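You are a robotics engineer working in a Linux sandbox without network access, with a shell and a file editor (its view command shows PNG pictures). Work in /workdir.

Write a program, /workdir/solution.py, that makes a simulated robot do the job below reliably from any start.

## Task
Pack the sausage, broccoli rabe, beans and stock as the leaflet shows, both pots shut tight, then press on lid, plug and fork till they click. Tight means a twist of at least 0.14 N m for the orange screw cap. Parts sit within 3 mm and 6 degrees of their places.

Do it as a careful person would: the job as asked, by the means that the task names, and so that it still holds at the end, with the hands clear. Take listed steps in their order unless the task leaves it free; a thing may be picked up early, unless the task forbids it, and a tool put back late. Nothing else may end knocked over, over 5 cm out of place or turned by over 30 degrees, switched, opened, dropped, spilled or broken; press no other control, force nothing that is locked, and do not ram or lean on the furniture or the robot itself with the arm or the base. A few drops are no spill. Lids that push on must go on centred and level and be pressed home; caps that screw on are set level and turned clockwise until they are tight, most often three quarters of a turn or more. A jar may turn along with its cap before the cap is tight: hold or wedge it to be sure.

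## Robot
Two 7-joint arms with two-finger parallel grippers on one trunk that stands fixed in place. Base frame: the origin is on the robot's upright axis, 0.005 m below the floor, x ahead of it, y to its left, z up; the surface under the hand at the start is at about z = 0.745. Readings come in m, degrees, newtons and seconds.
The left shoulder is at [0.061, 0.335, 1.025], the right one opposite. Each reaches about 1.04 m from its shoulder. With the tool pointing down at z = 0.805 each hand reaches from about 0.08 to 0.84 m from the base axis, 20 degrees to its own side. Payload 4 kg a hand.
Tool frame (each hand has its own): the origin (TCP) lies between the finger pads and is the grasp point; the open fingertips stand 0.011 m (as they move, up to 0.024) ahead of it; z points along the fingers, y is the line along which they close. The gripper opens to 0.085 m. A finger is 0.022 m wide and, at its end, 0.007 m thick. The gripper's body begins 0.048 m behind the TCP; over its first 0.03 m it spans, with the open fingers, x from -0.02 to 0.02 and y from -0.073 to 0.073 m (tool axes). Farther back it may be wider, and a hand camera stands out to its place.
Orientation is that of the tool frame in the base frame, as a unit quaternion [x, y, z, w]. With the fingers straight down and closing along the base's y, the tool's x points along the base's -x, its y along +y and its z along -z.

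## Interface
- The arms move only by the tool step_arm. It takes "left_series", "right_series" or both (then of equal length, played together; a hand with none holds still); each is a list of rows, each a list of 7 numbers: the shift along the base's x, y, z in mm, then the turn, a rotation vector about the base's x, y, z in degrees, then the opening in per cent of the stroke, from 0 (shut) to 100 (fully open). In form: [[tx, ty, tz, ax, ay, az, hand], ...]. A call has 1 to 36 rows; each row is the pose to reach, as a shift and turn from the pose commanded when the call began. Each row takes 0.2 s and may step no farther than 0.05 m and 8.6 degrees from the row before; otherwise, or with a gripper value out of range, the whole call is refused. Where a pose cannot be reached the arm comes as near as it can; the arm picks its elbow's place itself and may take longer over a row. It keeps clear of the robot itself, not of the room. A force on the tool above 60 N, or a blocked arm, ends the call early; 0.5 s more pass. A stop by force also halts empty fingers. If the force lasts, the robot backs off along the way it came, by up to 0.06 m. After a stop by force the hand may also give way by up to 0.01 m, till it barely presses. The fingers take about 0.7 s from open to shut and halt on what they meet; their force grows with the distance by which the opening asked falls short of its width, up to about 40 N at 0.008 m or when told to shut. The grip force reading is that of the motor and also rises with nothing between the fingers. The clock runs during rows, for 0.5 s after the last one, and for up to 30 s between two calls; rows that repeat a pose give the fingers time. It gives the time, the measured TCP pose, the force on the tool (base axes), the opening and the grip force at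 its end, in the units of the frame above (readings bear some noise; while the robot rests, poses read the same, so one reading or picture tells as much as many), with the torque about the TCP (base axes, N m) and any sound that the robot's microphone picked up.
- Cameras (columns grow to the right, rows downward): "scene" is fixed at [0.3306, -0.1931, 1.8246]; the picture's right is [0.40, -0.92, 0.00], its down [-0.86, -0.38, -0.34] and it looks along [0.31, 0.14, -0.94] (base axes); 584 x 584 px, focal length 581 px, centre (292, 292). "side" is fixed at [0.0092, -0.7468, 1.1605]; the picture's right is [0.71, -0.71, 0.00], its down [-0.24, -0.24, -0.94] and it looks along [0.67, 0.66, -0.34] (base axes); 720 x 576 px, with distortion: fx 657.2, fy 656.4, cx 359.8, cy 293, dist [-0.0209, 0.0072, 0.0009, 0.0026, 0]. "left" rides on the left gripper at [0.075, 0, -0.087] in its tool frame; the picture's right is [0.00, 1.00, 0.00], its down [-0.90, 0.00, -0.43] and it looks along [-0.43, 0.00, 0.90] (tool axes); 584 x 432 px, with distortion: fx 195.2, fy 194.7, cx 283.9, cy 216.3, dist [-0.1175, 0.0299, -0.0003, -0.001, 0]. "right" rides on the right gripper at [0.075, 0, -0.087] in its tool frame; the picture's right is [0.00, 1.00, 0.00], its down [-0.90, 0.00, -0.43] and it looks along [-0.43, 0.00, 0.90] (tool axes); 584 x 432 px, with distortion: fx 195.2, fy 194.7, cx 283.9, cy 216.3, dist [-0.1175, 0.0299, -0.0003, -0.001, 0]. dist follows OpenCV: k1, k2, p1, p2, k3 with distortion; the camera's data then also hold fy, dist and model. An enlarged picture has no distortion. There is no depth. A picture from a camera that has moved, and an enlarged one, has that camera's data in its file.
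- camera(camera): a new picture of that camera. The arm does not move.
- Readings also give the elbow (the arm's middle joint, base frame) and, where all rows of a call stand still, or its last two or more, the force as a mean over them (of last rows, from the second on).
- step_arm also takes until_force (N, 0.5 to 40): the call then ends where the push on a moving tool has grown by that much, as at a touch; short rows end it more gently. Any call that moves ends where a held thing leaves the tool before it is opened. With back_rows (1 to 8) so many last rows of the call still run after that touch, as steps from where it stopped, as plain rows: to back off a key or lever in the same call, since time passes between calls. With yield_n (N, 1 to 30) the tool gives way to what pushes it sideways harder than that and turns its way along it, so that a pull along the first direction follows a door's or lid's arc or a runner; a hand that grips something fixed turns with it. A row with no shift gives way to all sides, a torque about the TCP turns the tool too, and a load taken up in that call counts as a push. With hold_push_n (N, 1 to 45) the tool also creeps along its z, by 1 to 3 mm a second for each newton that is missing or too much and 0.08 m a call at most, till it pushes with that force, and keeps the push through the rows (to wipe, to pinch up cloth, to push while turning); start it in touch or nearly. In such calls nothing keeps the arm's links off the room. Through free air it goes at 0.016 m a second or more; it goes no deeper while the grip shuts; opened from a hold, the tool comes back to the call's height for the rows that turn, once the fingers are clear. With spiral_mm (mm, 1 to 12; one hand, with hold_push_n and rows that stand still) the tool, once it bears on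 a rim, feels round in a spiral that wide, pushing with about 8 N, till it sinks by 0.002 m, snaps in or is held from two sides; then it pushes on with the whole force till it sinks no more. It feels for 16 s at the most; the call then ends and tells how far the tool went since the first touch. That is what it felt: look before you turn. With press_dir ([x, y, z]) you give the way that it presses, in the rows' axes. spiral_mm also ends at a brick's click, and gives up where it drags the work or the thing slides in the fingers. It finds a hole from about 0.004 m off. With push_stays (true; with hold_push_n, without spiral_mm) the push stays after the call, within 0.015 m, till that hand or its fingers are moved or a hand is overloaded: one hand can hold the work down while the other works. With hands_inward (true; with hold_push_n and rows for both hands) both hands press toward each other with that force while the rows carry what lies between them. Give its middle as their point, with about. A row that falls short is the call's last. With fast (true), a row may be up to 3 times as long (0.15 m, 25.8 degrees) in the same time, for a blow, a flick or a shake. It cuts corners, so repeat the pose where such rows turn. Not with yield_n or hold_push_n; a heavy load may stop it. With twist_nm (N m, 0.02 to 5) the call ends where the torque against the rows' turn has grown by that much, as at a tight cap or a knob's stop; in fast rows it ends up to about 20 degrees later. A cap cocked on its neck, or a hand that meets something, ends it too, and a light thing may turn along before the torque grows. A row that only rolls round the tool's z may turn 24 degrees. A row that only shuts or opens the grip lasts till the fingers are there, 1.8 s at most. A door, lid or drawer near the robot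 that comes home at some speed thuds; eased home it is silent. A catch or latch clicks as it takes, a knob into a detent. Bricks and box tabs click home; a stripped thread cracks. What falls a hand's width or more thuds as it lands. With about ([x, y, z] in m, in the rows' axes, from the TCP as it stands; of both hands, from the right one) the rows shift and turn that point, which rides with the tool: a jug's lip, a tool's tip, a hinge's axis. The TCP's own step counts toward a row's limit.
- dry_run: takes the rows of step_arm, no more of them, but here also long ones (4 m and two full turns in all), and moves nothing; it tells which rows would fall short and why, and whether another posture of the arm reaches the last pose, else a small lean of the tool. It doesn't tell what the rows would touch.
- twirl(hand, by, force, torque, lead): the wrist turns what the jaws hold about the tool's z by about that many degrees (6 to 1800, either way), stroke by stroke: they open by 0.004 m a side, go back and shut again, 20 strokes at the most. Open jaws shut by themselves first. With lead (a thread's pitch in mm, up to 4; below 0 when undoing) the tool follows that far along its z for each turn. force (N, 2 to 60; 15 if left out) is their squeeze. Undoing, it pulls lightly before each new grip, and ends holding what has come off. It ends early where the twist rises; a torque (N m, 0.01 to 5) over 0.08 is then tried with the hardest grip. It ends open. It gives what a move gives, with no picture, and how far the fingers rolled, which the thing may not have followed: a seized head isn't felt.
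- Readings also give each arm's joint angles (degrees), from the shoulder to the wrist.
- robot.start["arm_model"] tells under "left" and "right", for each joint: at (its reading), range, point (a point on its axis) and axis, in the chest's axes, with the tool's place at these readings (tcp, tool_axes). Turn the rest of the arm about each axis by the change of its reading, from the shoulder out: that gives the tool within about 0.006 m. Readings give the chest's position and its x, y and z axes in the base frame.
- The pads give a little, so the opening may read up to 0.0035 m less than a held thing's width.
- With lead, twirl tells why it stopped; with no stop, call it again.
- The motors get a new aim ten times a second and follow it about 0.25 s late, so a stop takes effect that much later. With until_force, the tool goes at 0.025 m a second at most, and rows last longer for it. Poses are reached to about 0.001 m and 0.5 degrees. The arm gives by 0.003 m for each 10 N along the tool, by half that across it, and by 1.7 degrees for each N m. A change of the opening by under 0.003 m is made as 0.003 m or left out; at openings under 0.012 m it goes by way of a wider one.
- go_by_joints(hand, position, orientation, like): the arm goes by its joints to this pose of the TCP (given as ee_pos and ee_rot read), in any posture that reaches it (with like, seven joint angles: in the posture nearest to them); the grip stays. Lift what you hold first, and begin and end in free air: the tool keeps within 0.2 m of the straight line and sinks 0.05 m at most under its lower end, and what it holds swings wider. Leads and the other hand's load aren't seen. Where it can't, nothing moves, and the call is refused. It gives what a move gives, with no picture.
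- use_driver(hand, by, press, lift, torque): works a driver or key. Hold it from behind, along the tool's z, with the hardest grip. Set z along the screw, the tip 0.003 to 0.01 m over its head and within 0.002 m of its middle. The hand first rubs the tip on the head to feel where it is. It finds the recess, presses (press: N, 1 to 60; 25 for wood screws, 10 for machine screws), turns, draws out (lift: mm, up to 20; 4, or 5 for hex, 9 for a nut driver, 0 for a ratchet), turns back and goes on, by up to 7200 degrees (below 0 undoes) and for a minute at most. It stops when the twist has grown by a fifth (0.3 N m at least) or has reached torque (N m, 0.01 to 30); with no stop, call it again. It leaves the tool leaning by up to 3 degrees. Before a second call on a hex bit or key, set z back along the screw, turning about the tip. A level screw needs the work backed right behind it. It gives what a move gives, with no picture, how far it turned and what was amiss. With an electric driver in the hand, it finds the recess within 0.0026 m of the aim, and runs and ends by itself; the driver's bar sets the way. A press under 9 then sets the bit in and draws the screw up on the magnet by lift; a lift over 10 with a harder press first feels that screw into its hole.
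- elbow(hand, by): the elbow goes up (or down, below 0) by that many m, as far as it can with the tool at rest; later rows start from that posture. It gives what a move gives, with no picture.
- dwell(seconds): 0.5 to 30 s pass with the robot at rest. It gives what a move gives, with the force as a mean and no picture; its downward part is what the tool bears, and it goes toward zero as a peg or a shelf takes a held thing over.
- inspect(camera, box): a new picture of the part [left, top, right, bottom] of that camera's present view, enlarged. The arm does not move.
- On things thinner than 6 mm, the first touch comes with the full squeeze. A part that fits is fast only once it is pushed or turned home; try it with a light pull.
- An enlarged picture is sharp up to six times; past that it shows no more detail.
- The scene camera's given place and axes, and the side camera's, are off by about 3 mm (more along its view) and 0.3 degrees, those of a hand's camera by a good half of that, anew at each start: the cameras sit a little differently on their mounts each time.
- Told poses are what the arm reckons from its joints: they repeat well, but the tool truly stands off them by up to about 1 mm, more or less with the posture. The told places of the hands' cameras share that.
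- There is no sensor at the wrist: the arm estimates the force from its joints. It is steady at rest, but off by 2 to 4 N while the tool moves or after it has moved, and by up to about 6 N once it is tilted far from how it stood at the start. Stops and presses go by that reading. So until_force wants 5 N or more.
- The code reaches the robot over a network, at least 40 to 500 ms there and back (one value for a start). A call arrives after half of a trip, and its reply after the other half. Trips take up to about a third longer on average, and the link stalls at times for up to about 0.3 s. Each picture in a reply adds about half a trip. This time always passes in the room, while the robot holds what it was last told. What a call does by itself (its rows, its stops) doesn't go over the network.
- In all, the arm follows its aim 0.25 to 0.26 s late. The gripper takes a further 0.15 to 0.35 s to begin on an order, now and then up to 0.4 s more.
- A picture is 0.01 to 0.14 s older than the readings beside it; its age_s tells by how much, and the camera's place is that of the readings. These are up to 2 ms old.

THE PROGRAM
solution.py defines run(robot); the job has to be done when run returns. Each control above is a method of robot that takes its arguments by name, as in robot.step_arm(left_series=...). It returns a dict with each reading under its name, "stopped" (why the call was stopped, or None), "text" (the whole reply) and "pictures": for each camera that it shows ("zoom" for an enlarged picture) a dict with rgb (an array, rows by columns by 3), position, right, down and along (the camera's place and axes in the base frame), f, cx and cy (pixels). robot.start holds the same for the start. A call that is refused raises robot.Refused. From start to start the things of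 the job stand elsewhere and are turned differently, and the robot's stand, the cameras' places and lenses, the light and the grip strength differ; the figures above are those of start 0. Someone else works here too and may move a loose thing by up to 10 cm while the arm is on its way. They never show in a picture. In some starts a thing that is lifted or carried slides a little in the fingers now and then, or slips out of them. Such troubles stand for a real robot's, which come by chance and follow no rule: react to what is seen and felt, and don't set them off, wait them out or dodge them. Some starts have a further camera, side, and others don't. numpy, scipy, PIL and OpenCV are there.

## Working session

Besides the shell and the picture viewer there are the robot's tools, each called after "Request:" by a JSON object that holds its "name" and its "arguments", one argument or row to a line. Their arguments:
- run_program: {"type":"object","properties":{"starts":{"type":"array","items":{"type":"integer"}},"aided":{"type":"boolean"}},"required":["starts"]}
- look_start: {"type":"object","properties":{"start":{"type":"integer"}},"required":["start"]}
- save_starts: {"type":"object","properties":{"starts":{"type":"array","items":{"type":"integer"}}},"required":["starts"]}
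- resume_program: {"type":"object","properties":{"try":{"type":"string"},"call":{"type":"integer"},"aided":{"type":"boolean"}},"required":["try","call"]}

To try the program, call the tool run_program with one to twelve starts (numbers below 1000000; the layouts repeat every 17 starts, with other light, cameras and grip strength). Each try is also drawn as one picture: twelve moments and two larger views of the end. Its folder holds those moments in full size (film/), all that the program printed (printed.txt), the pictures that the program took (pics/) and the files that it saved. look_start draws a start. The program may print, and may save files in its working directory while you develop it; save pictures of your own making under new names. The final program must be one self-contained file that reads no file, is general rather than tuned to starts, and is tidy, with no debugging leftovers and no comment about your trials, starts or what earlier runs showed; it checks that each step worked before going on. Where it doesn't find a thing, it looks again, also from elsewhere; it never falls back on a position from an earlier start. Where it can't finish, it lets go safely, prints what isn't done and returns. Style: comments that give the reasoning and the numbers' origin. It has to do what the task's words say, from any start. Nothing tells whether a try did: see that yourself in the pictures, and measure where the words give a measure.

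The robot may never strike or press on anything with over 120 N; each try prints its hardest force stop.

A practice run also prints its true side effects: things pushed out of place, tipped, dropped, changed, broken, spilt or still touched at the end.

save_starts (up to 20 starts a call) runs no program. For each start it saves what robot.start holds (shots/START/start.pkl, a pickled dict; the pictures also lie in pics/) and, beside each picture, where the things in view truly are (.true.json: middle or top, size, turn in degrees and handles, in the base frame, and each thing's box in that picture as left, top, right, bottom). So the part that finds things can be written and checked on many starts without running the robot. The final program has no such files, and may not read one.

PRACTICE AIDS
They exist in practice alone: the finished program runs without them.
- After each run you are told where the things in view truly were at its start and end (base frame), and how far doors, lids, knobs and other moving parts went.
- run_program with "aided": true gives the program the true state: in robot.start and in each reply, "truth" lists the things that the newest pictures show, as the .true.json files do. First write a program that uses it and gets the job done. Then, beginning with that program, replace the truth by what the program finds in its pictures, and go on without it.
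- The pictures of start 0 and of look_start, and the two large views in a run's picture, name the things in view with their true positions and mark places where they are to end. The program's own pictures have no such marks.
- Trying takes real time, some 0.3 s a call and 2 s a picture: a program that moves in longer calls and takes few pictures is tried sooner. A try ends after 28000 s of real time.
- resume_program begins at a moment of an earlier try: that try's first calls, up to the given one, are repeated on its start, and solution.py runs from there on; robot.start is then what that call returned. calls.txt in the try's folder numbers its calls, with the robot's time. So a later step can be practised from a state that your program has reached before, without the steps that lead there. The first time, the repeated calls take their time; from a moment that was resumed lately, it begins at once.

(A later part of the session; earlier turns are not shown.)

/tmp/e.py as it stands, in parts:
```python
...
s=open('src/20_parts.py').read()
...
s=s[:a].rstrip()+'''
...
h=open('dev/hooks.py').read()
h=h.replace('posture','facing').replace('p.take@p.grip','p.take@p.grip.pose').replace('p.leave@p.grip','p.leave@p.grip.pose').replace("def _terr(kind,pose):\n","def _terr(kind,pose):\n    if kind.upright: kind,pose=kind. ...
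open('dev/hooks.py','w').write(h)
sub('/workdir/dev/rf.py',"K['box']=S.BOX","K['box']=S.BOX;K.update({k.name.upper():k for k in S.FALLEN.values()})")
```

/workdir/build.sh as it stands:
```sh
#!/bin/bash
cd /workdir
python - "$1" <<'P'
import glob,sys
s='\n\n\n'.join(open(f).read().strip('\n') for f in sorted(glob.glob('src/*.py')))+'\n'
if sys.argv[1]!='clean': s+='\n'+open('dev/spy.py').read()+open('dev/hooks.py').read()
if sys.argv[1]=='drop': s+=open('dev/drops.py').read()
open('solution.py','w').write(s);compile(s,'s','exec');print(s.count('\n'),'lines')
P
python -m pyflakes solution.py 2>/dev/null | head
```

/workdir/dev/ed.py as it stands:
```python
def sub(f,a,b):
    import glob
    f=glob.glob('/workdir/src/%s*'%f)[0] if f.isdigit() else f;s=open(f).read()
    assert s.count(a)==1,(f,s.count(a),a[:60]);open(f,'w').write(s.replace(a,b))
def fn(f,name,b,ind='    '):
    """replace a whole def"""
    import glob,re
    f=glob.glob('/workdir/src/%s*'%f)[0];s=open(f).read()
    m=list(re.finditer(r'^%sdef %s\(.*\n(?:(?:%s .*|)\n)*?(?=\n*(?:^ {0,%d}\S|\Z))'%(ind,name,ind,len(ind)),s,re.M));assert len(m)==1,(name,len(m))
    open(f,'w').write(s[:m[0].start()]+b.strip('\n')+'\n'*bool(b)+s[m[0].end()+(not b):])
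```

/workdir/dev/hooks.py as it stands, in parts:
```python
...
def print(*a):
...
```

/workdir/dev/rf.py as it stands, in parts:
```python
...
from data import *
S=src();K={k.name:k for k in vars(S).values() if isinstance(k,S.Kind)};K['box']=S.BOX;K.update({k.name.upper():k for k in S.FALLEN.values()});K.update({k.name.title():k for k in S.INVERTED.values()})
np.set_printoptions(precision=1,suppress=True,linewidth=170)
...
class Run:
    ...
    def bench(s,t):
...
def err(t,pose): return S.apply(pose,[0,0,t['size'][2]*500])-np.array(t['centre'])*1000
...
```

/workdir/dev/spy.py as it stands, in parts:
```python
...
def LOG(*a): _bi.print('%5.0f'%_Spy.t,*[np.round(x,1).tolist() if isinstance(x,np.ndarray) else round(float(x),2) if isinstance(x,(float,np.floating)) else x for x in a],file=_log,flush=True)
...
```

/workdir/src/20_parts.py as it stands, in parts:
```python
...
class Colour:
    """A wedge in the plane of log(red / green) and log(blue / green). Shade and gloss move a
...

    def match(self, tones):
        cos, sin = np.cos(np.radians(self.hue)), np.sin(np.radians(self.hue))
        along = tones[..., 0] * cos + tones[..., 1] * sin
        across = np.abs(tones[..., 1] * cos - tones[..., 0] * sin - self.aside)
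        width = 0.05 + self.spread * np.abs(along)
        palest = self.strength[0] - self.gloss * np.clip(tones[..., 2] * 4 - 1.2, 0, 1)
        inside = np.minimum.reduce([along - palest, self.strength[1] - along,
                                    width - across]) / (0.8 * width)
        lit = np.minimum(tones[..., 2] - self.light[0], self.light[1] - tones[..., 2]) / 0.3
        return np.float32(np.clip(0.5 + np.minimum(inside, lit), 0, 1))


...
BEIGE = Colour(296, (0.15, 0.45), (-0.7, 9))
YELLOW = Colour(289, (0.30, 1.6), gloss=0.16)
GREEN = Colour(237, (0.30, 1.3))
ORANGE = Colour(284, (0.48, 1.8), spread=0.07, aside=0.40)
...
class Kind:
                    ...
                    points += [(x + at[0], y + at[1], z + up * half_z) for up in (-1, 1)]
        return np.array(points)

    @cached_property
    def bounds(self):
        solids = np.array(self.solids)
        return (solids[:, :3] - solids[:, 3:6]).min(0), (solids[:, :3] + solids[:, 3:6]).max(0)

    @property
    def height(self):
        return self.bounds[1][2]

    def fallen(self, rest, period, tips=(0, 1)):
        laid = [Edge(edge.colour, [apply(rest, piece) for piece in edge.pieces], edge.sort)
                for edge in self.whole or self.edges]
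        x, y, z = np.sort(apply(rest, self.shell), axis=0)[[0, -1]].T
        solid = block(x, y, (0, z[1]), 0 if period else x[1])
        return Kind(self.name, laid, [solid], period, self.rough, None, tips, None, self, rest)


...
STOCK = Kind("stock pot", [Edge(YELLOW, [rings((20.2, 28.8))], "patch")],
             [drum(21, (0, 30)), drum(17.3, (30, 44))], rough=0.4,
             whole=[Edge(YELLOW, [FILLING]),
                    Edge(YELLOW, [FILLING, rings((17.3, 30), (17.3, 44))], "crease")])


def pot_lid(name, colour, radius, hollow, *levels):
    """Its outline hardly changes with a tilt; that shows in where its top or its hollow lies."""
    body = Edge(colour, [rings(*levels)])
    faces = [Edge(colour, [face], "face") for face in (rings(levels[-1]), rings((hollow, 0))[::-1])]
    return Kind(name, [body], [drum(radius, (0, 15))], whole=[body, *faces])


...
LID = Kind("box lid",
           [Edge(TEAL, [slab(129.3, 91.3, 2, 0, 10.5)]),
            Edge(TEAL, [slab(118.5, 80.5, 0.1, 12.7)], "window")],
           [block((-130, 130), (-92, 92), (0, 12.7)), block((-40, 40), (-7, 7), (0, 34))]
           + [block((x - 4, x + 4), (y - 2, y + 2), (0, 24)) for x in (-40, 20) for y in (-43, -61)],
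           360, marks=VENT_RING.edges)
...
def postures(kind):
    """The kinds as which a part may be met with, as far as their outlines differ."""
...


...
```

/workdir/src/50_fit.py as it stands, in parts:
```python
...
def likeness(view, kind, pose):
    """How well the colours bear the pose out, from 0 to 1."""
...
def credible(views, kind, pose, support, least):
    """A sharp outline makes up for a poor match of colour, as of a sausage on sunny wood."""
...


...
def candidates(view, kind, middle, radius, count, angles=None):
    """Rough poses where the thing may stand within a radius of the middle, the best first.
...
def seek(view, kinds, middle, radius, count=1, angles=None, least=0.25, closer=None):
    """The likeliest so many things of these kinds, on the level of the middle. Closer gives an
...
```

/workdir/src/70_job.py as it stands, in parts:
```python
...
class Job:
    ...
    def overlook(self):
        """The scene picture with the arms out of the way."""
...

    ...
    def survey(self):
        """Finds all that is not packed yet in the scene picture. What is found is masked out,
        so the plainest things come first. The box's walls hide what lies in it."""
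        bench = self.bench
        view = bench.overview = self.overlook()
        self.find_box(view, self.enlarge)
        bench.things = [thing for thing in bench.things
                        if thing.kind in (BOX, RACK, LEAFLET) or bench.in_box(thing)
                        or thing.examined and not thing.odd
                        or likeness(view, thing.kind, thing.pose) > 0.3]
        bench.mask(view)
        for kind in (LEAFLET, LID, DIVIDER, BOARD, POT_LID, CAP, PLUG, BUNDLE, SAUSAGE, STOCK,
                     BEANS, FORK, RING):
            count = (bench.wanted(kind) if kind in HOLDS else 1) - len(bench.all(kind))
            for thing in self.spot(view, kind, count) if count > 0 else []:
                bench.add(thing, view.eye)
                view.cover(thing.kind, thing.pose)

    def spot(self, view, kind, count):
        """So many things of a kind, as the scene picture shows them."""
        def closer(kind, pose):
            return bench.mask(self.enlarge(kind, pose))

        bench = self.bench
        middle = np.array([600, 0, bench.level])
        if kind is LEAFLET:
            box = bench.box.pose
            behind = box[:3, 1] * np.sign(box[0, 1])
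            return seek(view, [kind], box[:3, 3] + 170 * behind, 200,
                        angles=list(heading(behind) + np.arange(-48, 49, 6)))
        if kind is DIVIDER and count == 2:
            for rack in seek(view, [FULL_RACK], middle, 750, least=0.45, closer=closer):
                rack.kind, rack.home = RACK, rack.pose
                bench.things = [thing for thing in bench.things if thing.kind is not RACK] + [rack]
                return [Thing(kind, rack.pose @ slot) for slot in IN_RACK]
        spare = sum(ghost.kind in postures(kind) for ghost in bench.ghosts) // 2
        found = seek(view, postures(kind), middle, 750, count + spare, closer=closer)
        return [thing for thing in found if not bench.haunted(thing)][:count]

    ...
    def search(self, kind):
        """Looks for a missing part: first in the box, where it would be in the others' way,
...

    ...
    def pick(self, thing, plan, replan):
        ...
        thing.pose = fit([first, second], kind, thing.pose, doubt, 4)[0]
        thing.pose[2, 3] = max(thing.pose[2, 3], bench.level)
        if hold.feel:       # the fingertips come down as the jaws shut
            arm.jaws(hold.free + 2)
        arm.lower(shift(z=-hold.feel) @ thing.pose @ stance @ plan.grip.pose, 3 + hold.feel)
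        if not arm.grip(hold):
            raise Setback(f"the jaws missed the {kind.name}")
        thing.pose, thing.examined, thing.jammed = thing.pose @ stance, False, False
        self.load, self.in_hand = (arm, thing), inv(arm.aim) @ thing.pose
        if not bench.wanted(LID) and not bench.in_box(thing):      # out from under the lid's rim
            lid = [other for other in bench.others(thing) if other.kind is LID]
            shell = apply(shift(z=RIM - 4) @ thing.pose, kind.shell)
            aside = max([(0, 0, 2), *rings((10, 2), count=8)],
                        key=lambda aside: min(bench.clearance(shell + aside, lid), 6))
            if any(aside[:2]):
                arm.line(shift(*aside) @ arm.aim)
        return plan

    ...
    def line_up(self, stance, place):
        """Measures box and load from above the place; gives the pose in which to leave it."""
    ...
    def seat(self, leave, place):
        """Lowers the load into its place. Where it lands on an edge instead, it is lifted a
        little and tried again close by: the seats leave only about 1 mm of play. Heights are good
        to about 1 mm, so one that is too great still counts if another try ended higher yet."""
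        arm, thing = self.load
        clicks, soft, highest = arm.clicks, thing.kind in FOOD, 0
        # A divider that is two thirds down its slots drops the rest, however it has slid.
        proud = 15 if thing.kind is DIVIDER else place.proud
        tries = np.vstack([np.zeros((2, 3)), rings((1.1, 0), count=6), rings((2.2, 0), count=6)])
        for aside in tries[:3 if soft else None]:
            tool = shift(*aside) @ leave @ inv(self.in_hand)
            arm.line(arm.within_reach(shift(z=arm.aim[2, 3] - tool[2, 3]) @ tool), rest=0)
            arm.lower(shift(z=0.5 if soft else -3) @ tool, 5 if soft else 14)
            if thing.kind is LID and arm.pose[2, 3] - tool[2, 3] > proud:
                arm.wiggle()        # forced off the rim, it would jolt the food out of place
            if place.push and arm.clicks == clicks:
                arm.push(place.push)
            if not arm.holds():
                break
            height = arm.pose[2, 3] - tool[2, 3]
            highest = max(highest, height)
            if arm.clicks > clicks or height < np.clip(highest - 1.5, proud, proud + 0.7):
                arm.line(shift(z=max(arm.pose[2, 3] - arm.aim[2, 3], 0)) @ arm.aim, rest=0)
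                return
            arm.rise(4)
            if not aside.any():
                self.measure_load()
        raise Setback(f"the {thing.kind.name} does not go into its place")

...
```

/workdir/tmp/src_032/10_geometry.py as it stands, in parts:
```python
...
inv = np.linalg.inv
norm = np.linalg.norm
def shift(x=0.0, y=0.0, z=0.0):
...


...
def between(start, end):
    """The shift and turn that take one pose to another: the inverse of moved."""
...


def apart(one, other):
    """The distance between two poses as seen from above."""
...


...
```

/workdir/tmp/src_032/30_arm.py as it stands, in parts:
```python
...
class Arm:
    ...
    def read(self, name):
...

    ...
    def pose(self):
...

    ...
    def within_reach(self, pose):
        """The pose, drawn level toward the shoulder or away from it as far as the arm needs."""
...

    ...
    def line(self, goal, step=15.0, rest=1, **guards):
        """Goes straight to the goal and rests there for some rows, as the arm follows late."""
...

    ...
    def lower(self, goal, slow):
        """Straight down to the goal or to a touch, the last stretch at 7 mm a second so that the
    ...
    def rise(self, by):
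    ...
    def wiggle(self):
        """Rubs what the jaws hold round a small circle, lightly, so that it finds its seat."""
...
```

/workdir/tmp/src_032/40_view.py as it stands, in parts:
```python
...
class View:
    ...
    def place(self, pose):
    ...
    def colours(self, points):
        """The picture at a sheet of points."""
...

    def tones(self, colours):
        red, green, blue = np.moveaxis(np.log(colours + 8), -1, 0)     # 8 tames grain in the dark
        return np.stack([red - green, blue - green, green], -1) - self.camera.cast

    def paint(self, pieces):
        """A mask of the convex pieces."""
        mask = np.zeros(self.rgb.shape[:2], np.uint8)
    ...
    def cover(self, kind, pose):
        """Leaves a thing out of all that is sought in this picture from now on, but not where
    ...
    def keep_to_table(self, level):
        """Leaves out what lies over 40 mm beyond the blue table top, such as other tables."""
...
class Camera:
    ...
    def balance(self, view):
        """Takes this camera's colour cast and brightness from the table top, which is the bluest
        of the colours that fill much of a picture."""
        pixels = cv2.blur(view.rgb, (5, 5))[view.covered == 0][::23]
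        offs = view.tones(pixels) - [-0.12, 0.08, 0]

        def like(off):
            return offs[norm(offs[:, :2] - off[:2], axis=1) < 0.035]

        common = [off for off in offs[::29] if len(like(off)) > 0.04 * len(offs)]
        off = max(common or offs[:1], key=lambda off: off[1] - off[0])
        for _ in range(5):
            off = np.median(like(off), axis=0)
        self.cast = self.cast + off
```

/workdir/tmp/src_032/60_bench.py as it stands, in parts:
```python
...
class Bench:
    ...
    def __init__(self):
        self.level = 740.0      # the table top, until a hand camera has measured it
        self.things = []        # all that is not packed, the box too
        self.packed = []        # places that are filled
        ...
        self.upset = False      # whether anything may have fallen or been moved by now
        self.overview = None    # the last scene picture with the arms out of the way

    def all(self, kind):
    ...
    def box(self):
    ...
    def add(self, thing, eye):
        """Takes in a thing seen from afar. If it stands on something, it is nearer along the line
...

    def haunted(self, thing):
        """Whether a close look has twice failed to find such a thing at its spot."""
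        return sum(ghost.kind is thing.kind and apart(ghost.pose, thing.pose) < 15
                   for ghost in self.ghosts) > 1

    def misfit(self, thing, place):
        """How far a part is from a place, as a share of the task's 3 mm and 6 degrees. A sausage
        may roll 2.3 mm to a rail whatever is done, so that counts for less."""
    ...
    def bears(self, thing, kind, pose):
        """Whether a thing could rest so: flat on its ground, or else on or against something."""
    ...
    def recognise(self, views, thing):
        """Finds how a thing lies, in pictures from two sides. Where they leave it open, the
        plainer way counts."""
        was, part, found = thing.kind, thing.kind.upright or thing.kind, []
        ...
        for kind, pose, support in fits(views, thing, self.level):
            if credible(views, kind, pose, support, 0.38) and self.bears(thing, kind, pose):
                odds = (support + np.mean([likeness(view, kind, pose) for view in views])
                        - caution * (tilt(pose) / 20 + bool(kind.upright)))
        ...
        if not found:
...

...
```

```bash
cd /workdir/dev; cat > _e.py <<'E'
from ed import *
sub('20','''YELLOW = Colour(289, (0.30, 1.6), gloss=0.16)
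''','''YELLOW = Colour(282, (0.30, 1.6), gloss=0.16, aside=0.06)
GLARE = Colour(285, (-0.17, 0.32), (0.38, 9), spread=0.3)
''')
sub('20','''def pot_lid(name''','''# A lamp mirrored in the stock may bleach it to white in the scene picture.
BLEACHED_STOCK = replace(STOCK, edges=[replace(STOCK.edges[0], colour=GLARE)])


def pot_lid(name''')
sub('20','''"crease")])


# A lamp''','''"crease")])
# A lamp''')
sub('70','''        found = seek(view, postures(kind), middle, 750, count + spare, closer=closer)
''','''        found = seek(view, postures(kind) + [BLEACHED_STOCK] * (kind is STOCK), middle, 750,
                     count + spare + (kind in bench.handled), closer=closer)
        for thing in found:
            if thing.kind is BLEACHED_STOCK:
                thing.kind = STOCK
''')
sub('60','''        self.overview = None    # the last scene picture with the arms out of the way
''','''        self.handled = set()    # the kinds of part that have been in the fingers
        self.overview = None    # the last scene picture with the arms out of the way
        self.backdrop = None    # the first one, less all that was found in it
''')
fn('60','haunted','''    def haunted(self, thing):
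        """Whether a sighting is of something else: a close look has twice failed to find such a
        thing there, or it is taken for a part that was carried off but has lain there all along."""
        return sum(ghost.kind is thing.kind and apart(ghost.pose, thing.pose) < 15
                   for ghost in self.ghosts) > 1 or (
            thing.kind.part in self.handled and likeness(self.backdrop, thing.kind, thing.pose) > 0.25)
''')
sub('70','''        view = bench.overview = self.overlook()
''','''        view = bench.overview = self.overlook()
        bench.backdrop = bench.backdrop or view
''')
sub('70','''        self.load, self.in_hand = (arm, thing), inv(arm.aim) @ thing.pose
''','''        self.load, self.in_hand = (arm, thing), inv(arm.aim) @ thing.pose
        bench.handled.add(kind.part)
''')
sub('60','''            if credible(views, kind, pose, support, 0.38) and self.bears(thing, kind, pose):
''','''            least = 0.62 if kind.upright and part not in self.handled else 0.38
            if credible(views, kind, pose, support, least) and self.bears(thing, kind, pose):
''')
sub('60','''        plainer way counts."""''','''        plainer way counts; that a part has fallen over untouched takes better proof."""''')
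sub('20','''    def fallen(self, rest''','''    @property
    def part(self):
        return self.upright or self

    def fallen(self, rest''')
E
python _e.py; cd ../src; sed -i -E 's/\((thing\.kind|kind)\.upright or (thing\.kind|kind)\)/\1.part/; s/(thing\.kind|kind)\.upright or (thing\.kind|kind)\b([^.]|$)/\1.part\3/' *.py; grep -n "\.part\b" *.py | cut -c1-130; grep -n "upright or" *.py
```

```text
20_parts.py:236:    kind = kind.part
50_fit.py:152:    ways = (2 if kind.part in (BOX, LID, FORK, BOARD) else
50_fit.py:275:    part = thing.kind.part
60_bench.py:127:            thing.kind.part in self.handled and likeness(self.backdrop, thing.kind, thing.pose) > 0.25)
60_bench.py:216:        was, part, found = thing.kind, thing.kind.part, []
60_bench.py:358:        plan = by_way_of(kind.part, lambda part: rest.plan(arms, part, goal, True, 12))
70_job.py:325:        bench.handled.add(kind.part)
70_job.py:542:        soft = thing.kind.part in FOOD
20_parts.py:103:        return self.upright or self
```

```bash
cd /workdir; cat > dev/probe.py <<'E'


def _probe():
    _seat=Job.seat
    def seat(s,leave,place):
        arm,thing=s.load
        if thing.kind is LID and not getattr(s,'probed',0):
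            s.probed=1;rng=np.random.default_rng(int(s.bench.level*1000));stance=inv(s.bench.box.pose@place.pose)@leave
            offs=[(0,0)]+[(x,0) for x in(-2,-1.3,-.7,.7,1.3,2)]+[(0,y) for y in(-2,-1.3,-.7,.7,1.3,2)]+[(0,0)]*2
            for i in [0,*rng.permutation(len(offs)-1)+1]:
                B=s.bench.box.pose.copy();sg=np.sign(B[0,1])
                tool=shift(*B[:3,:2]@offs[i]*sg)@leave@inv(s.in_hand)
                arm.line(arm.within_reach(shift(z=arm.aim[2,3]-tool[2,3])@tool),rest=0)
                arm.lower(shift(z=11)@tool,0);pre=between(tool,arm.pose)
                arm.lower(shift(z=-3)@tool,14);h=between(tool,arm.pose)
                arm.rise(15)
                leave=s.line_up(stance,place);m=between(B,s.bench.box.pose)
                LOG('PROBE',list(offs[i]),'pre',np.round(np.r_[pre[:3]@B[:3,:2]*sg,pre[5]],2).tolist(),'h %.1f'%h[2],'rot',np.round(h[3:]@B[:3,:2]*sg,2).tolist(),'box',np.round(np.r_[m[:3]@B[:3,:2]*sg,m[5]],2).tolist())
        return _seat(s,leave,place)
    Job.seat=seat
_probe()
E
sed -i "s|^if sys.argv\[1\]=='drop'.*|&\nif sys.argv[1]=='probe': s+=open('dev/probe.py').read()|" build.sh
cd dev; cat > _e.py <<'E'
from ed import *
sub('70','''            if thing.kind is LID and arm.pose[2, 3] - tool[2, 3] > proud:
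                arm.wiggle()        # forced off the rim, it would jolt the food out of place
            if place.push and arm.clicks == clicks:
''','''            # Pushed off the rim, the box lid would jolt the food out of place.
            perched = thing.kind is LID and arm.pose[2, 3] - tool[2, 3] > proud
            if place.push and arm.clicks == clicks and not perched:
''')
import re
p='/workdir/src/30_arm.py';s=open(p).read();s=re.sub(r'    def wiggle.*?\n\n','',s,flags=re.S);open(p,'w').write(s)
E
python _e.py; grep -n wiggle hooks.py | cut -c1-200; cat > _t.py <<'E'
from rf import *
for d in sorted(glob.glob('/workdir/runs/034*')):
    R=Run(d)
    r=next(r for r in R.F if r['kind'].lower()=='stock pot')
    b,arms=R.bench(100);v=b.overview;v.covered[:]=0;v.keep_to_table(b.level)
    for t in b.things:
        if t.kind.part not in (S.STOCK,S.BEANS,S.FORK,S.RING): v.cover(t.kind,t.pose)
    t=[t for t in v.e['truth'] if 'stock' in t['name']][0]
    print(R.name[-3:],[(int(S.norm(err(t,P)[:2])),round(float(S.likeness(v,k,P)),2)) for k in (S.STOCK,S.BLEACHED_STOCK) for P in S.candidates(v,k,np.array([600,0,b.level]),750,2)])
E
OMP_NUM_THREADS=1 python _t.py
```

```text
58:_wrap(Arm,'wiggle',lambda s:[s.pose[2,3]],lambda s,r:[s.pose[2,3]])
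311 [(841, 0.35), (868, 0.37), (353, 0.34), (393, 0.28)]
312 [(701, 0.39), (674, 0.36), (280, 0.43), (226, 0.29)]
313 [(788, 0.37), (198, 0.3), (329, 0.34), (309, 0.27)]
314 [(474, 0.28), (102, 0.23), (310, 0.38), (207, 0.3)]
315 [(309, 0.29), (192, 0.21), (296, 0.41), (357, 0.21)]
316 [(877, 0.46), (149, 0.35), (450, 0.32), (475, 0.27)]
317 [(206, 0.34), (330, 0.24), (320, 0.38), (295, 0.28)]
318 [(672, 0.41), (637, 0.44), (293, 0.38), (345, 0.27)]
319 [(712, 0.43), (335, 0.31), (298, 0.32), (332, 0.27)]
320 [(633, 0.38), (604, 0.38), (1, 0.42), (762, 0.33)]
321 [(915, 0.4), (901, 0.41), (494, 0.4), (511, 0.37)]
322 [(617, 0.43), (586, 0.45), (0, 0.81), (296, 0.37)]
```

```bash
cd /workdir/dev; sed -i "/_wrap(Arm,'wiggle'/d" hooks.py; sed -i "s/K\['box'\]=S.BOX;/K['box']=S.BOX;K['stock pot']=S.STOCK;/" rf.py; sed -i 's/^GLARE = .*/GLARE = Colour(278, (-0.17, 0.7), (0.38, 9), spread=0.2)/' ../src/20_parts.py; OMP_NUM_THREADS=1 python _t.py; cd ..; ./build.sh probe
```

```text
311 [(1, 0.91), (841, 0.35), (353, 0.34), (393, 0.28)]
312 [(2, 0.93), (701, 0.39), (280, 0.43), (226, 0.29)]
313 [(1, 0.84), (788, 0.37), (1, 0.61), (329, 0.34)]
314 [(1, 0.94), (474, 0.28), (310, 0.38), (207, 0.3)]
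315 [(1, 0.91), (309, 0.29), (3, 0.57), (296, 0.41)]
316 [(2, 0.91), (877, 0.46), (450, 0.32), (475, 0.27)]
317 [(3, 0.87), (206, 0.34), (320, 0.38), (295, 0.28)]
318 [(1, 0.92), (672, 0.41), (293, 0.38), (345, 0.27)]
319 [(8, 0.8), (712, 0.43), (7, 0.58), (298, 0.32)]
320 [(633, 0.38), (604, 0.38), (1, 0.43), (762, 0.33)]
321 [(2, 0.83), (915, 0.4), (494, 0.4), (1, 0.38)]
322 [(617, 0.43), (586, 0.45), (0, 0.65), (296, 0.37)]
2536 lines
```

```bash
cd /workdir/dev; cat > _e.py <<'E'
from ed import *
sub('20','''GLARE = Colour(278, (-0.17, 0.7), (0.38, 9), spread=0.2)
''','''GLARE = replace(YELLOW, burns=True)
''')
sub('20','''
    def match(self''','''    burns: bool = False     # whether burnt-out pixels count as this colour

    def match(self''')
sub('20','''np.clip(0.5 + np.minimum(inside, lit), 0, 1))''','''np.clip(0.5 + np.minimum(inside, lit), self.burns * tones[..., 3], 1))''')
fn('40','tones','''    def tones(self, colours):
        """The three coordinates of a Colour, and how nearly the red is burnt out."""
        red, green, blue = np.moveaxis(np.log(colours + 8), -1, 0)     # 8 tames grain in the dark
        return np.concatenate([np.stack([red - green, blue - green, green], -1) - self.camera.cast,
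                               np.clip((colours[..., :1] - 235) / 15, 0, 1)], -1)
''')
sub('40','''view.tones(pixels) - [''','''view.tones(pixels)[:, :3] - [''')
E
python _e.py; grep -n "self.rgb =" ../src/40_view.py; OMP_NUM_THREADS=1 python _t.py | cut -c1-70; cd ..; ./build.sh probe
```

```text
37:        self.rgb = cv2.GaussianBlur(np.asarray(picture["rgb"], np.float32), (0, 0), 0.8)
311 [(1, 0.91), (841, 0.35), (1, 0.91), (841, 0.35)]
312 [(2, 0.93), (701, 0.39), (2, 0.93), (701, 0.39)]
313 [(1, 0.84), (788, 0.37), (1, 0.84), (788, 0.37)]
314 [(1, 0.94), (474, 0.28), (1, 0.94), (474, 0.28)]
315 [(1, 0.91), (309, 0.29), (1, 0.91), (309, 0.29)]
316 [(2, 0.91), (877, 0.46), (2, 0.91), (877, 0.46)]
317 [(3, 0.87), (206, 0.34), (3, 0.87), (206, 0.34)]
318 [(1, 0.92), (672, 0.41), (1, 0.92), (672, 0.41)]
319 [(8, 0.8), (712, 0.43), (8, 0.8), (712, 0.43)]
320 [(633, 0.38), (604, 0.38), (3, 0.65), (278, 0.42)]
321 [(2, 0.83), (915, 0.4), (2, 0.83), (915, 0.4)]
322 [(617, 0.43), (586, 0.45), (0, 0.72), (249, 0.47)]
2539 lines
```

Request:
{"name": "run_program", "arguments": {
  "starts": [304,313,320,322,323,324,325,326],
  "aided": true
}}

```text
start 304: the program ran to its end; ended at 1186 s after 702 calls; force stops 0; side effects: none; picture: runs/035_start304/film.png
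truly, at the start (base frame, m): supper box middle [0.65, 0.124, 0.772], turned 81.0 degrees; divider middle [0.435, 0.115, 0.772], turned 22.0 degrees; divider middle [0.472, 0.129, 0.772], turned 22.0 degrees; browned sausage middle [0.508, -0.137, 0.756], turned -89.0 degrees; broccoli rabe bundle middle [0.409, -0.225, 0.758], turned 80.0 degrees; browned sausage middle [0.614, -0.141, 0.768], turned 125.0 degrees; broccoli rabe bundle middle [0.772, -0.262, 0.758], turned 98.0 degrees; browned sausage middle [0.717, -0.094, 0.768], turned -175.0 degrees; broccoli rabe bundle middle [0.727, -0.158, 0.77], turned -149.0 degrees; white bean pot middle [0.463, -0.047, 0.762], turned -80.0 degrees; chicken stock pot middle [0.492, -0.265, 0.766], turned 44.0 degrees; green pot lid middle [0.458, -0.152, 0.751], turned -81.0 degrees; orange screw cap middle [0.39, -0.076, 0.751], turned 78.0 degrees; box lid middle [0.63, 0.429, 0.761], turned -176.0 degrees; vent plug middle [0.467, 0.327, 0.754], turned -173.0 degrees; travel fork middle [0.456, 0.463, 0.75], turned -88.0 degrees
truly, at the end (base frame, m): supper box middle [0.647, 0.126, 0.772], turned 82.0 degrees; divider middle [0.646, 0.111, 0.771], turned 82.0 degrees; divider middle [0.656, 0.177, 0.771], turned 82.0 degrees; browned sausage middle [0.691, 0.048, 0.76], turned -99.0 degrees; broccoli rabe bundle middle [0.597, 0.151, 0.762], turned 86.0 degrees; browned sausage middle [0.637, 0.056, 0.76], turned -98.0 degrees; broccoli rabe bundle middle [0.704, 0.136, 0.762], turned 140.0 degrees; browned sausage middle [0.584, 0.064, 0.76], turned -98.0 degrees; broccoli rabe bundle middle [0.65, 0.144, 0.762], turned -112.0 degrees; white bean pot middle [0.621, 0.22, 0.766], turned -105.0 degrees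; chicken stock pot middle [0.702, 0.207, 0.77], turned -48.0 degrees; green pot lid middle [0.621, 0.22, 0.781], turned -94.0 degrees; orange screw cap middle [0.702, 0.207, 0.789], turned -103.0 degrees; box lid middle [0.647, 0.126, 0.809], turned 82.0 degrees; vent plug middle [0.592, 0.063, 0.811], turned 157.0 degrees; travel fork middle [0.7, 0.128, 0.811], turned 82.0 degrees

start 313: the program ran to its end; ended at 1231 s after 624 calls; force stops 0; side effects: none; picture: runs/035_start313/film.png
truly, at the start (base frame, m): supper box middle [0.664, 0.083, 0.767], turned -96.0 degrees; divider middle [0.471, 0.076, 0.767], turned 9.0 degrees; divider middle [0.511, 0.082, 0.767], turned 9.0 degrees; browned sausage middle [0.552, -0.162, 0.764], turned 79.0 degrees; broccoli rabe bundle middle [0.657, -0.23, 0.765], turned 72.0 degrees; browned sausage middle [0.64, -0.13, 0.764], turned -163.0 degrees; broccoli rabe bundle middle [0.367, -0.281, 0.753], turned 30.0 degrees; browned sausage middle [0.723, -0.223, 0.764], turned 82.0 degrees; broccoli rabe bundle middle [0.789, -0.261, 0.753], turned 177.0 degrees; white bean pot middle [0.472, -0.07, 0.757], turned 2.0 degrees; chicken stock pot middle [0.391, -0.157, 0.761], turned -109.0 degrees; green pot lid middle [0.472, -0.162, 0.747], turned -96.0 degrees; orange screw cap middle [0.393, -0.324, 0.747], turned -138.0 degrees; box lid middle [0.658, 0.323, 0.756], turned -6.0 degrees; vent plug middle [0.404, 0.013, 0.749], turned 159.0 degrees; travel fork middle [0.566, 0.466, 0.746], turned 1.0 degrees
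truly, at the end (base frame, m): supper box middle [0.658, 0.085, 0.767], turned -96.0 degrees; divider middle [0.654, 0.032, 0.766], turned 84.0 degrees; divider middle [0.66, 0.099, 0.766], turned 84.0 degrees; browned sausage middle [0.665, 0.154, 0.756], turned 84.0 degrees; broccoli rabe bundle middle [0.604, 0.071, 0.757], turned 96.0 degrees; browned sausage middle [0.613, 0.16, 0.756], turned -96.0 degrees; broccoli rabe bundle middle [0.657, 0.064, 0.757], turned 39.0 degrees; browned sausage middle [0.72, 0.149, 0.756], turned 84.0 degrees; broccoli rabe bundle middle [0.712, 0.06, 0.757], turned -142.0 degrees; white bean pot middle [0.69, -0.008, 0.761], turned 27.0 degrees; chicken stock pot middle [0.608, -0.001, 0.765], turned 156.0 degrees; green pot lid middle [0.69, -0.008, 0.777], turned -73.0 degrees; orange screw cap middle [0.608, -0.001, 0.784], turned 117.0 degrees; box lid middle [0.658, 0.085, 0.804], turned -96.0 degrees; vent plug middle [0.71, 0.15, 0.806], turned -178.0 degrees; travel fork middle [0.605, 0.08, 0.806], turned -96.0 degrees

start 320: the program ran to its end; ended at 1094 s after 595 calls; force stops 0; side effects: none; picture: runs/035_start320/film.png
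truly, at the start (base frame, m): supper box middle [0.741, -0.133, 0.759], turned -115.0 degrees; divider middle [0.563, -0.035, 0.759], turned -13.0 degrees; divider middle [0.602, -0.044, 0.759], turned -13.0 degrees; browned sausage middle [0.784, -0.409, 0.752], turned -14.0 degrees; broccoli rabe bundle middle [0.517, -0.426, 0.745], turned -146.0 degrees; browned sausage middle [0.515, -0.332, 0.744], turned 124.0 degrees; broccoli rabe bundle middle [0.413, -0.46, 0.745], turned 112.0 degrees; browned sausage middle [0.669, -0.49, 0.756], turned 18.0 degrees; broccoli rabe bundle middle [0.792, -0.539, 0.745], turned -44.0 degrees; white bean pot middle [0.544, -0.208, 0.749], turned -17.0 degrees; chicken stock pot middle [0.489, -0.137, 0.753], turned 166.0 degrees; green pot lid middle [0.496, -0.379, 0.739], turned -103.0 degrees; orange screw cap middle [0.413, -0.414, 0.739], turned -57.0 degrees; box lid middle [0.783, 0.149, 0.748], turned -10.0 degrees; vent plug middle [0.516, -0.014, 0.741], turned -17.0 degrees; travel fork middle [0.626, 0.277, 0.738], turned -118.0 degrees
truly, at the end (base frame, m): supper box middle [0.74, -0.136, 0.759], turned -116.0 degrees; divider middle [0.747, -0.122, 0.758], turned -116.0 degrees; divider middle [0.717, -0.183, 0.758], turned -116.0 degrees; browned sausage middle [0.821, -0.096, 0.748], turned 65.0 degrees; broccoli rabe bundle middle [0.684, -0.129, 0.749], turned -87.0 degrees; browned sausage middle [0.771, -0.072, 0.748], turned -116.0 degrees; broccoli rabe bundle middle [0.733, -0.152, 0.749], turned -170.0 degrees; browned sausage middle [0.723, -0.049, 0.748], turned 64.0 degrees; broccoli rabe bundle middle [0.782, -0.176, 0.749], turned -7.0 degrees; white bean pot middle [0.738, -0.233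, 0.753], turned -2.0 degrees; chicken stock pot middle [0.663, -0.198, 0.757], turned 73.0 degrees; green pot lid middle [0.738, -0.233, 0.769], turned -65.0 degrees; orange screw cap middle [0.663, -0.198, 0.776], turned -155.0 degrees; box lid middle [0.74, -0.136, 0.796], turned -116.0 degrees; vent plug middle [0.811, -0.092, 0.798], turned -27.0 degrees; travel fork middle [0.689, -0.122, 0.798], turned -116.0 degrees

start 322: the program ran to its end; ended at 1187 s after 611 calls; force stops 0; side effects: none; picture: runs/035_start322/film.png
truly, at the start (base frame, m): supper box middle [0.653, 0.156, 0.77], turned -61.0 degrees; divider middle [0.464, 0.127, 0.77], turned 11.0 degrees; divider middle [0.503, 0.135, 0.77], turned 11.0 degrees; browned sausage middle [0.729, -0.241, 0.755], turned -164.0 degrees; broccoli rabe bundle middle [0.569, -0.151, 0.756], turned 154.0 degrees; browned sausage middle [0.689, -0.049, 0.767], turned 119.0 degrees; broccoli rabe bundle middle [0.676, -0.188, 0.768], turned -96.0 degrees; browned sausage middle [0.774, -0.018, 0.767], turned 162.0 degrees; broccoli rabe bundle middle [0.858, -0.086, 0.756], turned -149.0 degrees; white bean pot middle [0.523, -0.027, 0.76], turned -15.0 degrees; chicken stock pot middle [0.424, 0.058, 0.764], turned 87.0 degrees; green pot lid middle [0.482, -0.167, 0.75], turned 3.0 degrees; orange screw cap middle [0.579, -0.251, 0.75], turned 108.0 degrees; box lid middle [0.569, 0.446, 0.759], turned 17.0 degrees; vent plug middle [0.402, 0.204, 0.752], turned -102.0 degrees; travel fork middle [0.347, 0.5, 0.749], turned -71.0 degrees
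truly, at the end (base frame, m): supper box middle [0.65, 0.156, 0.77], turned -61.0 degrees; divider middle [0.675, 0.109, 0.769], turned 119.0 degrees; divider middle [0.642, 0.169, 0.769], turned 119.0 degrees; browned sausage middle [0.568, 0.191, 0.759], turned -63.0 degrees; broccoli rabe bundle middle [0.611, 0.112, 0.76], turned -178.0 degrees; browned sausage middle [0.616, 0.217, 0.759], turned 118.0 degrees; broccoli rabe bundle middle [0.659, 0.14, 0.76], turned -22.0 degrees; browned sausage middle [0.665, 0.243, 0.759], turned 119.0 degrees; broccoli rabe bundle middle [0.706, 0.165, 0.76], turned -105.0 degrees; white bean pot middle [0.728, 0.097, 0.764], turned -6.0 degrees; chicken stock pot middle [0.655, 0.057, 0.768], turned 34.0 degrees; green pot lid middle [0.728, 0.097, 0.78], turned 19.0 degrees; orange screw cap middle [0.655, 0.057, 0.787], turned -4.0 degrees; box lid middle [0.65, 0.156, 0.807], turned -61.0 degrees; vent plug middle [0.656, 0.239, 0.809], turned -92.0 degrees; travel fork middle [0.609, 0.122, 0.809], turned -61.0 degrees

start 323: the program ran to its end; ended at 1163 s after 716 calls; force stops 0; side effects: none; picture: runs/035_start323/film.png
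truly, at the start (base frame, m): supper box middle [0.692, -0.08, 0.778], turned -100.0 degrees; divider middle [0.549, 0.042, 0.778], turned -12.0 degrees; divider middle [0.588, 0.033, 0.778], turned -12.0 degrees; browned sausage middle [0.506, -0.4, 0.762], turned 122.0 degrees; broccoli rabe bundle middle [0.789, -0.318, 0.767], turned -110.0 degrees; browned sausage middle [0.48, -0.261, 0.762], turned -158.0 degrees; broccoli rabe bundle middle [0.576, -0.307, 0.776], turned -67.0 degrees; browned sausage middle [0.76, -0.256, 0.774], turned 173.0 degrees; broccoli rabe bundle middle [0.764, -0.436, 0.769], turned 152.0 degrees; white bean pot middle [0.534, -0.101, 0.768], turned -109.0 degrees; chicken stock pot middle [0.49, -0.18, 0.772], turned -43.0 degrees; green pot lid middle [0.497, -0.307, 0.757], turned -100.0 degrees; orange screw cap middle [0.45, -0.376, 0.757], turned -98.0 degrees; box lid middle [0.778, 0.177, 0.767], turned -10.0 degrees; vent plug middle [0.489, 0.036, 0.76], turned -122.0 degrees; travel fork middle [0.555, 0.33, 0.756], turned -86.0 degrees
truly, at the end (base frame, m): supper box middle [0.689, -0.076, 0.778], turned -100.0 degrees; divider middle [0.693, -0.062, 0.777], turned -100.0 degrees; divider middle [0.68, -0.129, 0.777], turned -100.0 degrees; browned sausage middle [0.649, 0.003, 0.766], turned -100.0 degrees; broccoli rabe bundle middle [0.685, -0.096, 0.768], turned -61.0 degrees; browned sausage middle [0.756, -0.018, 0.766], turned -101.0 degrees; broccoli rabe bundle middle [0.634, -0.086, 0.768], turned -33.0 degrees; browned sausage middle [0.703, -0.007, 0.766], turned -100.0 degrees; broccoli rabe bundle middle [0.741, -0.105, 0.768], turned -165.0 degrees; white bean pot middle [0.713, -0.172, 0.772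], turned -92.0 degrees; chicken stock pot middle [0.632, -0.157, 0.776], turned -117.0 degrees; green pot lid middle [0.713, -0.172, 0.787], turned -52.0 degrees; orange screw cap middle [0.632, -0.157, 0.795], turned 157.0 degrees; box lid middle [0.689, -0.076, 0.815], turned -101.0 degrees; vent plug middle [0.746, -0.016, 0.817], turned -145.0 degrees; travel fork middle [0.636, -0.077, 0.816], turned -101.0 degrees

start 324: the program ran to its end; ended at 1324 s after 738 calls; force stops 0; side effects: none; picture: runs/035_start324/film.png
truly, at the start (base frame, m): supper box middle [0.746, 0.083, 0.776], turned -91.0 degrees; divider middle [0.537, 0.128, 0.776], turned -2.0 degrees; divider middle [0.577, 0.127, 0.776], turned -2.0 degrees; browned sausage middle [0.654, -0.27, 0.772], turned -96.0 degrees; broccoli rabe bundle middle [0.596, -0.172, 0.766], turned 77.0 degrees; browned sausage middle [0.564, -0.273, 0.76], turned -178.0 degrees; broccoli rabe bundle middle [0.72, -0.081, 0.767], turned -173.0 degrees; browned sausage middle [0.851, -0.291, 0.76], turned -107.0 degrees; broccoli rabe bundle middle [0.716, -0.158, 0.774], turned 133.0 degrees; white bean pot middle [0.502, -0.001, 0.766], turned -179.0 degrees; chicken stock pot middle [0.562, -0.085, 0.77], turned -176.0 degrees; green pot lid middle [0.557, -0.204, 0.755], turned 174.0 degrees; orange screw cap middle [0.5, -0.13, 0.755], turned -91.0 degrees; box lid middle [0.695, 0.334, 0.765], turned -2.0 degrees; vent plug middle [0.47, 0.277, 0.756], turned -117.0 degrees; travel fork middle [0.502, 0.394, 0.754], turned -87.0 degrees
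truly, at the end (base frame, m): supper box middle [0.746, 0.086, 0.776], turned -91.0 degrees; divider middle [0.746, 0.033, 0.775], turned 89.0 degrees; divider middle [0.748, 0.101, 0.775], turned 88.0 degrees; browned sausage middle [0.694, 0.157, 0.764], turned -91.0 degrees; broccoli rabe bundle middle [0.693, 0.069, 0.766], turned 66.0 degrees; browned sausage middle [0.748, 0.156, 0.764], turned 88.0 degrees; broccoli rabe bundle middle [0.8, 0.065, 0.766], turned 136.0 degrees; browned sausage middle [0.804, 0.153, 0.764], turned -91.0 degrees; broccoli rabe bundle middle [0.746, 0.068, 0.766], turned 179.0 degrees; white bean pot middle [0.784, -0.004, 0.77], turned 163.0 degrees; chicken stock pot middle [0.702, -0.002, 0.774], turned 136.0 degrees; green pot lid middle [0.784, -0.004, 0.785], turned -146.0 degrees; orange screw cap middle [0.702, -0.002, 0.793], turned 120.0 degrees; box lid middle [0.746, 0.086, 0.813], turned -91.0 degrees; vent plug middle [0.678, 0.23, 0.758], turned -113.0 degrees; travel fork middle [0.502, 0.394, 0.754], turned -87.0 degrees
Not done (too many setbacks): plug, fork

start 325: the program ran to its end; ended at 1047 s after 627 calls; force stops 0; side effects: none; picture: runs/035_start325/film.png
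truly, at the start (base frame, m): supper box middle [0.558, 0.132, 0.772], turned -83.0 degrees; divider middle [0.369, 0.15, 0.772], turned 17.0 degrees; divider middle [0.407, 0.161, 0.772], turned 17.0 degrees; browned sausage middle [0.57, -0.097, 0.769], turned -71.0 degrees; broccoli rabe bundle middle [0.626, -0.215, 0.77], turned 145.0 degrees; browned sausage middle [0.651, -0.059, 0.769], turned 103.0 degrees; broccoli rabe bundle middle [0.407, -0.286, 0.758], turned 139.0 degrees; browned sausage middle [0.755, -0.106, 0.765], turned 31.0 degrees; broccoli rabe bundle middle [0.471, -0.078, 0.758], turned 6.0 degrees; white bean pot middle [0.343, -0.072, 0.762], turned 155.0 degrees; chicken stock pot middle [0.418, 0.008, 0.766], turned -87.0 degrees; green pot lid middle [0.406, -0.159, 0.752], turned -113.0 degrees; orange screw cap middle [0.433, -0.241, 0.752], turned -65.0 degrees; box lid middle [0.498, 0.385, 0.761], turned 14.0 degrees; vent plug middle [0.321, 0.323, 0.754], turned -130.0 degrees; travel fork middle [0.284, 0.416, 0.751], turned 116.0 degrees
truly, at the end (base frame, m): supper box middle [0.558, 0.132, 0.772], turned -84.0 degrees; divider middle [0.564, 0.08, 0.771], turned 96.0 degrees; divider middle [0.557, 0.147, 0.771], turned 96.0 degrees; browned sausage middle [0.551, 0.201, 0.761], turned -84.0 degrees; broccoli rabe bundle middle [0.507, 0.109, 0.762], turned -176.0 degrees; browned sausage middle [0.496, 0.195, 0.761], turned 96.0 degrees; broccoli rabe bundle middle [0.614, 0.119, 0.762], turned 175.0 degrees; browned sausage middle [0.606, 0.207, 0.761], turned 96.0 degrees; broccoli rabe bundle middle [0.561, 0.112, 0.762], turned 8.0 degrees; white bean pot middle [0.608, 0.048, 0.766], turned 160.0 degrees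; chicken stock pot middle [0.526, 0.039, 0.77], turned -169.0 degrees; green pot lid middle [0.608, 0.048, 0.782], turned -107.0 degrees; orange screw cap middle [0.526, 0.039, 0.789], turned -155.0 degrees; box lid middle [0.558, 0.132, 0.809], turned -84.0 degrees; vent plug middle [0.595, 0.206, 0.811], turned -126.0 degrees; travel fork middle [0.507, 0.117, 0.811], turned -84.0 degrees

start 326: the program ran to its end; ended at 913 s after 570 calls; force stops 0; side effects: none; picture: runs/035_start326/film.png
truly, at the start (base frame, m): supper box middle [0.607, 0.003, 0.76], turned -94.0 degrees; divider middle [0.419, 0.044, 0.76], turned -9.0 degrees; divider middle [0.459, 0.038, 0.76], turned -9.0 degrees; browned sausage middle [0.405, -0.342, 0.745], turned 127.0 degrees; broccoli rabe bundle middle [0.407, -0.199, 0.75], turned 54.0 degrees; browned sausage middle [0.545, -0.193, 0.757], turned 150.0 degrees; broccoli rabe bundle middle [0.708, -0.289, 0.746], turned -146.0 degrees; browned sausage middle [0.627, -0.255, 0.757], turned -90.0 degrees; broccoli rabe bundle middle [0.486, -0.291, 0.758], turned -90.0 degrees; white bean pot middle [0.35, -0.102, 0.75], turned 7.0 degrees; chicken stock pot middle [0.458, -0.1, 0.754], turned 158.0 degrees; green pot lid middle [0.361, -0.183, 0.74], turned -110.0 degrees; orange screw cap middle [0.391, -0.381, 0.74], turned -115.0 degrees; box lid middle [0.556, 0.281, 0.749], turned 89.0 degrees; vent plug middle [0.38, 0.38, 0.742], turned 131.0 degrees; travel fork middle [0.387, 0.281, 0.739], turned 80.0 degrees
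truly, at the end (base frame, m): supper box middle [0.649, -0.021, 0.76], turned -94.0 degrees; divider middle [0.651, -0.006, 0.759], turned -94.0 degrees; divider middle [0.646, -0.074, 0.759], turned -94.0 degrees; browned sausage middle [0.71, 0.045, 0.749], turned -94.0 degrees; broccoli rabe bundle middle [0.65, -0.039, 0.75], turned 86.0 degrees; browned sausage middle [0.601, 0.054, 0.749], turned -94.0 degrees; broccoli rabe bundle middle [0.702, -0.044, 0.75], turned -104.0 degrees; browned sausage middle [0.655, 0.05, 0.749], turned -94.0 degrees; broccoli rabe bundle middle [0.595, -0.035, 0.75], turned -49.0 degrees; white bean pot middle [0.683, -0.112, 0.754], turned 20.0 degrees; chicken stock pot middle [0.601, -0.107, 0.758], turned 93.0 degrees; green pot lid middle [0.683, -0.112, 0.77], turned -82.0 degrees; orange screw cap middle [0.601, -0.107, 0.777], turned -179.0 degrees; box lid middle [0.649, -0.021, 0.798], turned -94.0 degrees; vent plug middle [0.699, 0.045, 0.799], turned 96.0 degrees; travel fork middle [0.597, -0.027, 0.799], turned -94.0 degrees
```

```bash
cd /workdir/dev; OMP_NUM_THREADS=1 python sum.py 035 | cut -c1-420; cat > pro.py <<'E'
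from rf import *
import re
def probes(d):
    for l in open(d+'/log.txt'):
        if 'PROBE' in l:
            a=[np.array(eval(x)) for x in re.findall(r'\[.*?\]',l)];yield (int(l.split()[0]),*a,float(re.search(r' h (\S+)',l).group(1)))
if __name__=='__main__':
  for d in sorted(glob.glob('/workdir/runs/035*')):
    P=list(probes(d));print(d[-3:],end=' ')
    for ax in (0,1):
        print('xy'[ax]+':',*['%.1f%s'%(o[ax]+pre[ax],'X' if h>2.7 else '(%.1f)'%b[ax] if abs(b[ax])>.25 else '') for t,o,pre,rot,b,h in sorted(P,key=lambda p:p[1][ax]+p[2][ax]) if o[1-ax]==0],end='  ')
    print('| max box %.1f'%max([S.norm(p[4][:2]) for p in P] or [0]),'yaw sd %.2f'%np.std([p[2][2] for p in P]))
E
OMP_NUM_THREADS=1 python pro.py
```

```text
304 (L15) div/l1=0.1.... bro/l2 ? E:bro(z0 e0 t0/0).. bro/r12 > bro/l2 [498 SLIP 6] k E:bro(z-0 e0 t0/0) bro/l2 [549 SLIP 9] k E:bro(z-0 e1 t0/0)... gre/l1 [690 SLIP 10] k E:gre(z0 e1 t0/0).. (910 left the)... [1186 JUDGE 16]
313 (L7) div/l2=0.1..... bro/l3 ? E:bro(z-1 e1 t0/0)..... (738 left the) gre/r2 [758 green lid has been moved] E:gre(z0 e1 t0/0).. p p*.. [1231 JUDGE 16 brocc[2.2, 1.1, -0.0] y0 t0 brocc[0.6, 2.3, -0.0] y0 t0 stock[1.8, 1.0, -0.0] y0 t0 orang[1.8, 1.0, 0.0] y0 t0]
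320 (L14) div/r3=0.0 div/r5 ? E:div(z5 e2 t1/0).......... (632 left the). box/l27 >. p p*.. [1093 JUDGE 16 sausa[-1.0, 1.8, 0.5] y1 t0]
322 (L16) div/l2=0.1..... bro/r7 (444 left the)=0.2 bro/r15 >..... (844 left the). p p*.. [1186 JUDGE 16]
323 (L0) div/r3=0.0.... E:bro(z6 e0 t18/32) E:bro(z12 e2 t0/0). bro/r6 ? E:bro(z1 e2 t0/18). bro/r20 >... ora/r1 [525 orange cap has been moved] E:ora(z-0 e1 t0/0). (646 left the) T..=1.1.=0.6 p p*.. [1163 JUDGE 16 brocc[0.3, 2.4, -0.0] y0 t0]
324 (L1) div/l5=0.1.. sau/r15 >. sau/r28 >.. bro/r10 > bro/l2 ? E:bro(z0 e2 t0/0). bro/r16 ? E:bro(z5 e2 t19/31) bro/r26 (617 left the) >.... (872 left the).. E:PLU(z0 e1 t99/98) PLU/l14 > E:PLU(z0 e1 t99/98) PLU/r19 > E:plu(z0 e2 t0/0) plu/l4 [1268 SLIP 15] k E:plu(z1 e2 t33/29) DRAG [1289 fingertips can't get on top of plug]++ NOTDONE [1306 JUDGE 16 sausa[1.5, 2.2, -0.5] y0 t0 plu for]
325 (L2) div/l1=0.0.... E:bro(z11 e1 t0/0). bro/r1 [374 SLIP 7] k E:bro(z11 e2 t0/0). bro/r3 ? E:bro(z-0 e1 t0/0)..... (716 left the)... [1047 JUDGE 16]
326 (L3) div/r2=0.0..... bro/r2 ? E:bro(z4 e1 t5/20) bro/r8 >..... (572 left the).... [912 JUDGE 16 sausa[-0.1, 2.2, 0.5] y0 t0 brocc[-0.9, 2.3, -0.0] y0 t0]
304 x: -1.5(-1.2) -1.3(-0.3) -0.6 -0.1 0.1 0.2(0.4) 0.2X 1.2X 1.4X  y: -2.0X -1.4(-0.8) -0.8(-0.4) -0.6(-0.8) -0.5(-0.5) -0.4(-1.4) 0.5X 1.1X 2.2X  | max box 1.4 yaw sd 0.17
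313 x: -1.9X -1.0(-0.3) -0.9(-0.7) -0.0(-0.3) 0.1 0.2 0.2X 1.2(0.3) 1.6X  y: -2.5X -1.3X -0.9(-1.5) -0.5(-1.0) -0.2 -0.1 0.6 1.1 2.2X  | max box 1.7 yaw sd 0.11
320 x: -1.3(-0.3) -1.1 -0.7 -0.3X -0.2 0.4(1.4) 0.5(0.4) 0.7 2.1X  y: -2.0X -1.1(-0.3) -0.9(2.3) -0.3X -0.3 -0.1 1.1X 1.5(-1.3) 1.5X  | max box 2.5 yaw sd 0.08
322 x: -2.6(-0.5) -1.0X -0.8X 0.1 0.2X 0.2X 0.5X 0.9X 1.6X  y: -2.3X -1.5X -0.6X -0.5X -0.2X 0.2 0.9X 1.4X 2.3X  | max box 0.9 yaw sd 0.17
323 x: -2.0X -0.6X -0.6 0.0 0.4 0.9X 1.2X 1.5X 2.0(0.3)  y: -1.8X -1.8(-1.8) -0.7X -0.2 0.1 0.6X 0.8X 0.9(0.4) 2.5X  | max box 2.0 yaw sd 0.21
324 x: -1.8X -1.7X -0.9 -0.2X 0.3 0.5(-0.4) 0.6 1.6X 1.6(0.4)  y: -1.9X -1.3(-1.0) -0.8X -0.5 -0.0 0.2 0.9 1.2X 3.2X  | max box 1.0 yaw sd 0.07
325 x: -2.7X -1.7X -1.2 -0.4 0.3 0.3X 0.9X 1.7X 1.9X  y: -2.3X -2.1X -0.6(-0.3) -0.4X -0.2 0.6 0.8X 1.1X 1.2X  | max box 0.6 yaw sd 0.26
326 x: -2.4X -1.5 -1.3 -0.6 -0.2 -0.1 0.6X 1.1X 1.9X  y: -1.4X -1.2(-1.4) -0.4(-0.5) -0.3 0.1 0.2 1.0(0.3) 1.3(0.3) 2.4X  | max box 1.5 yaw sd 0.08
```

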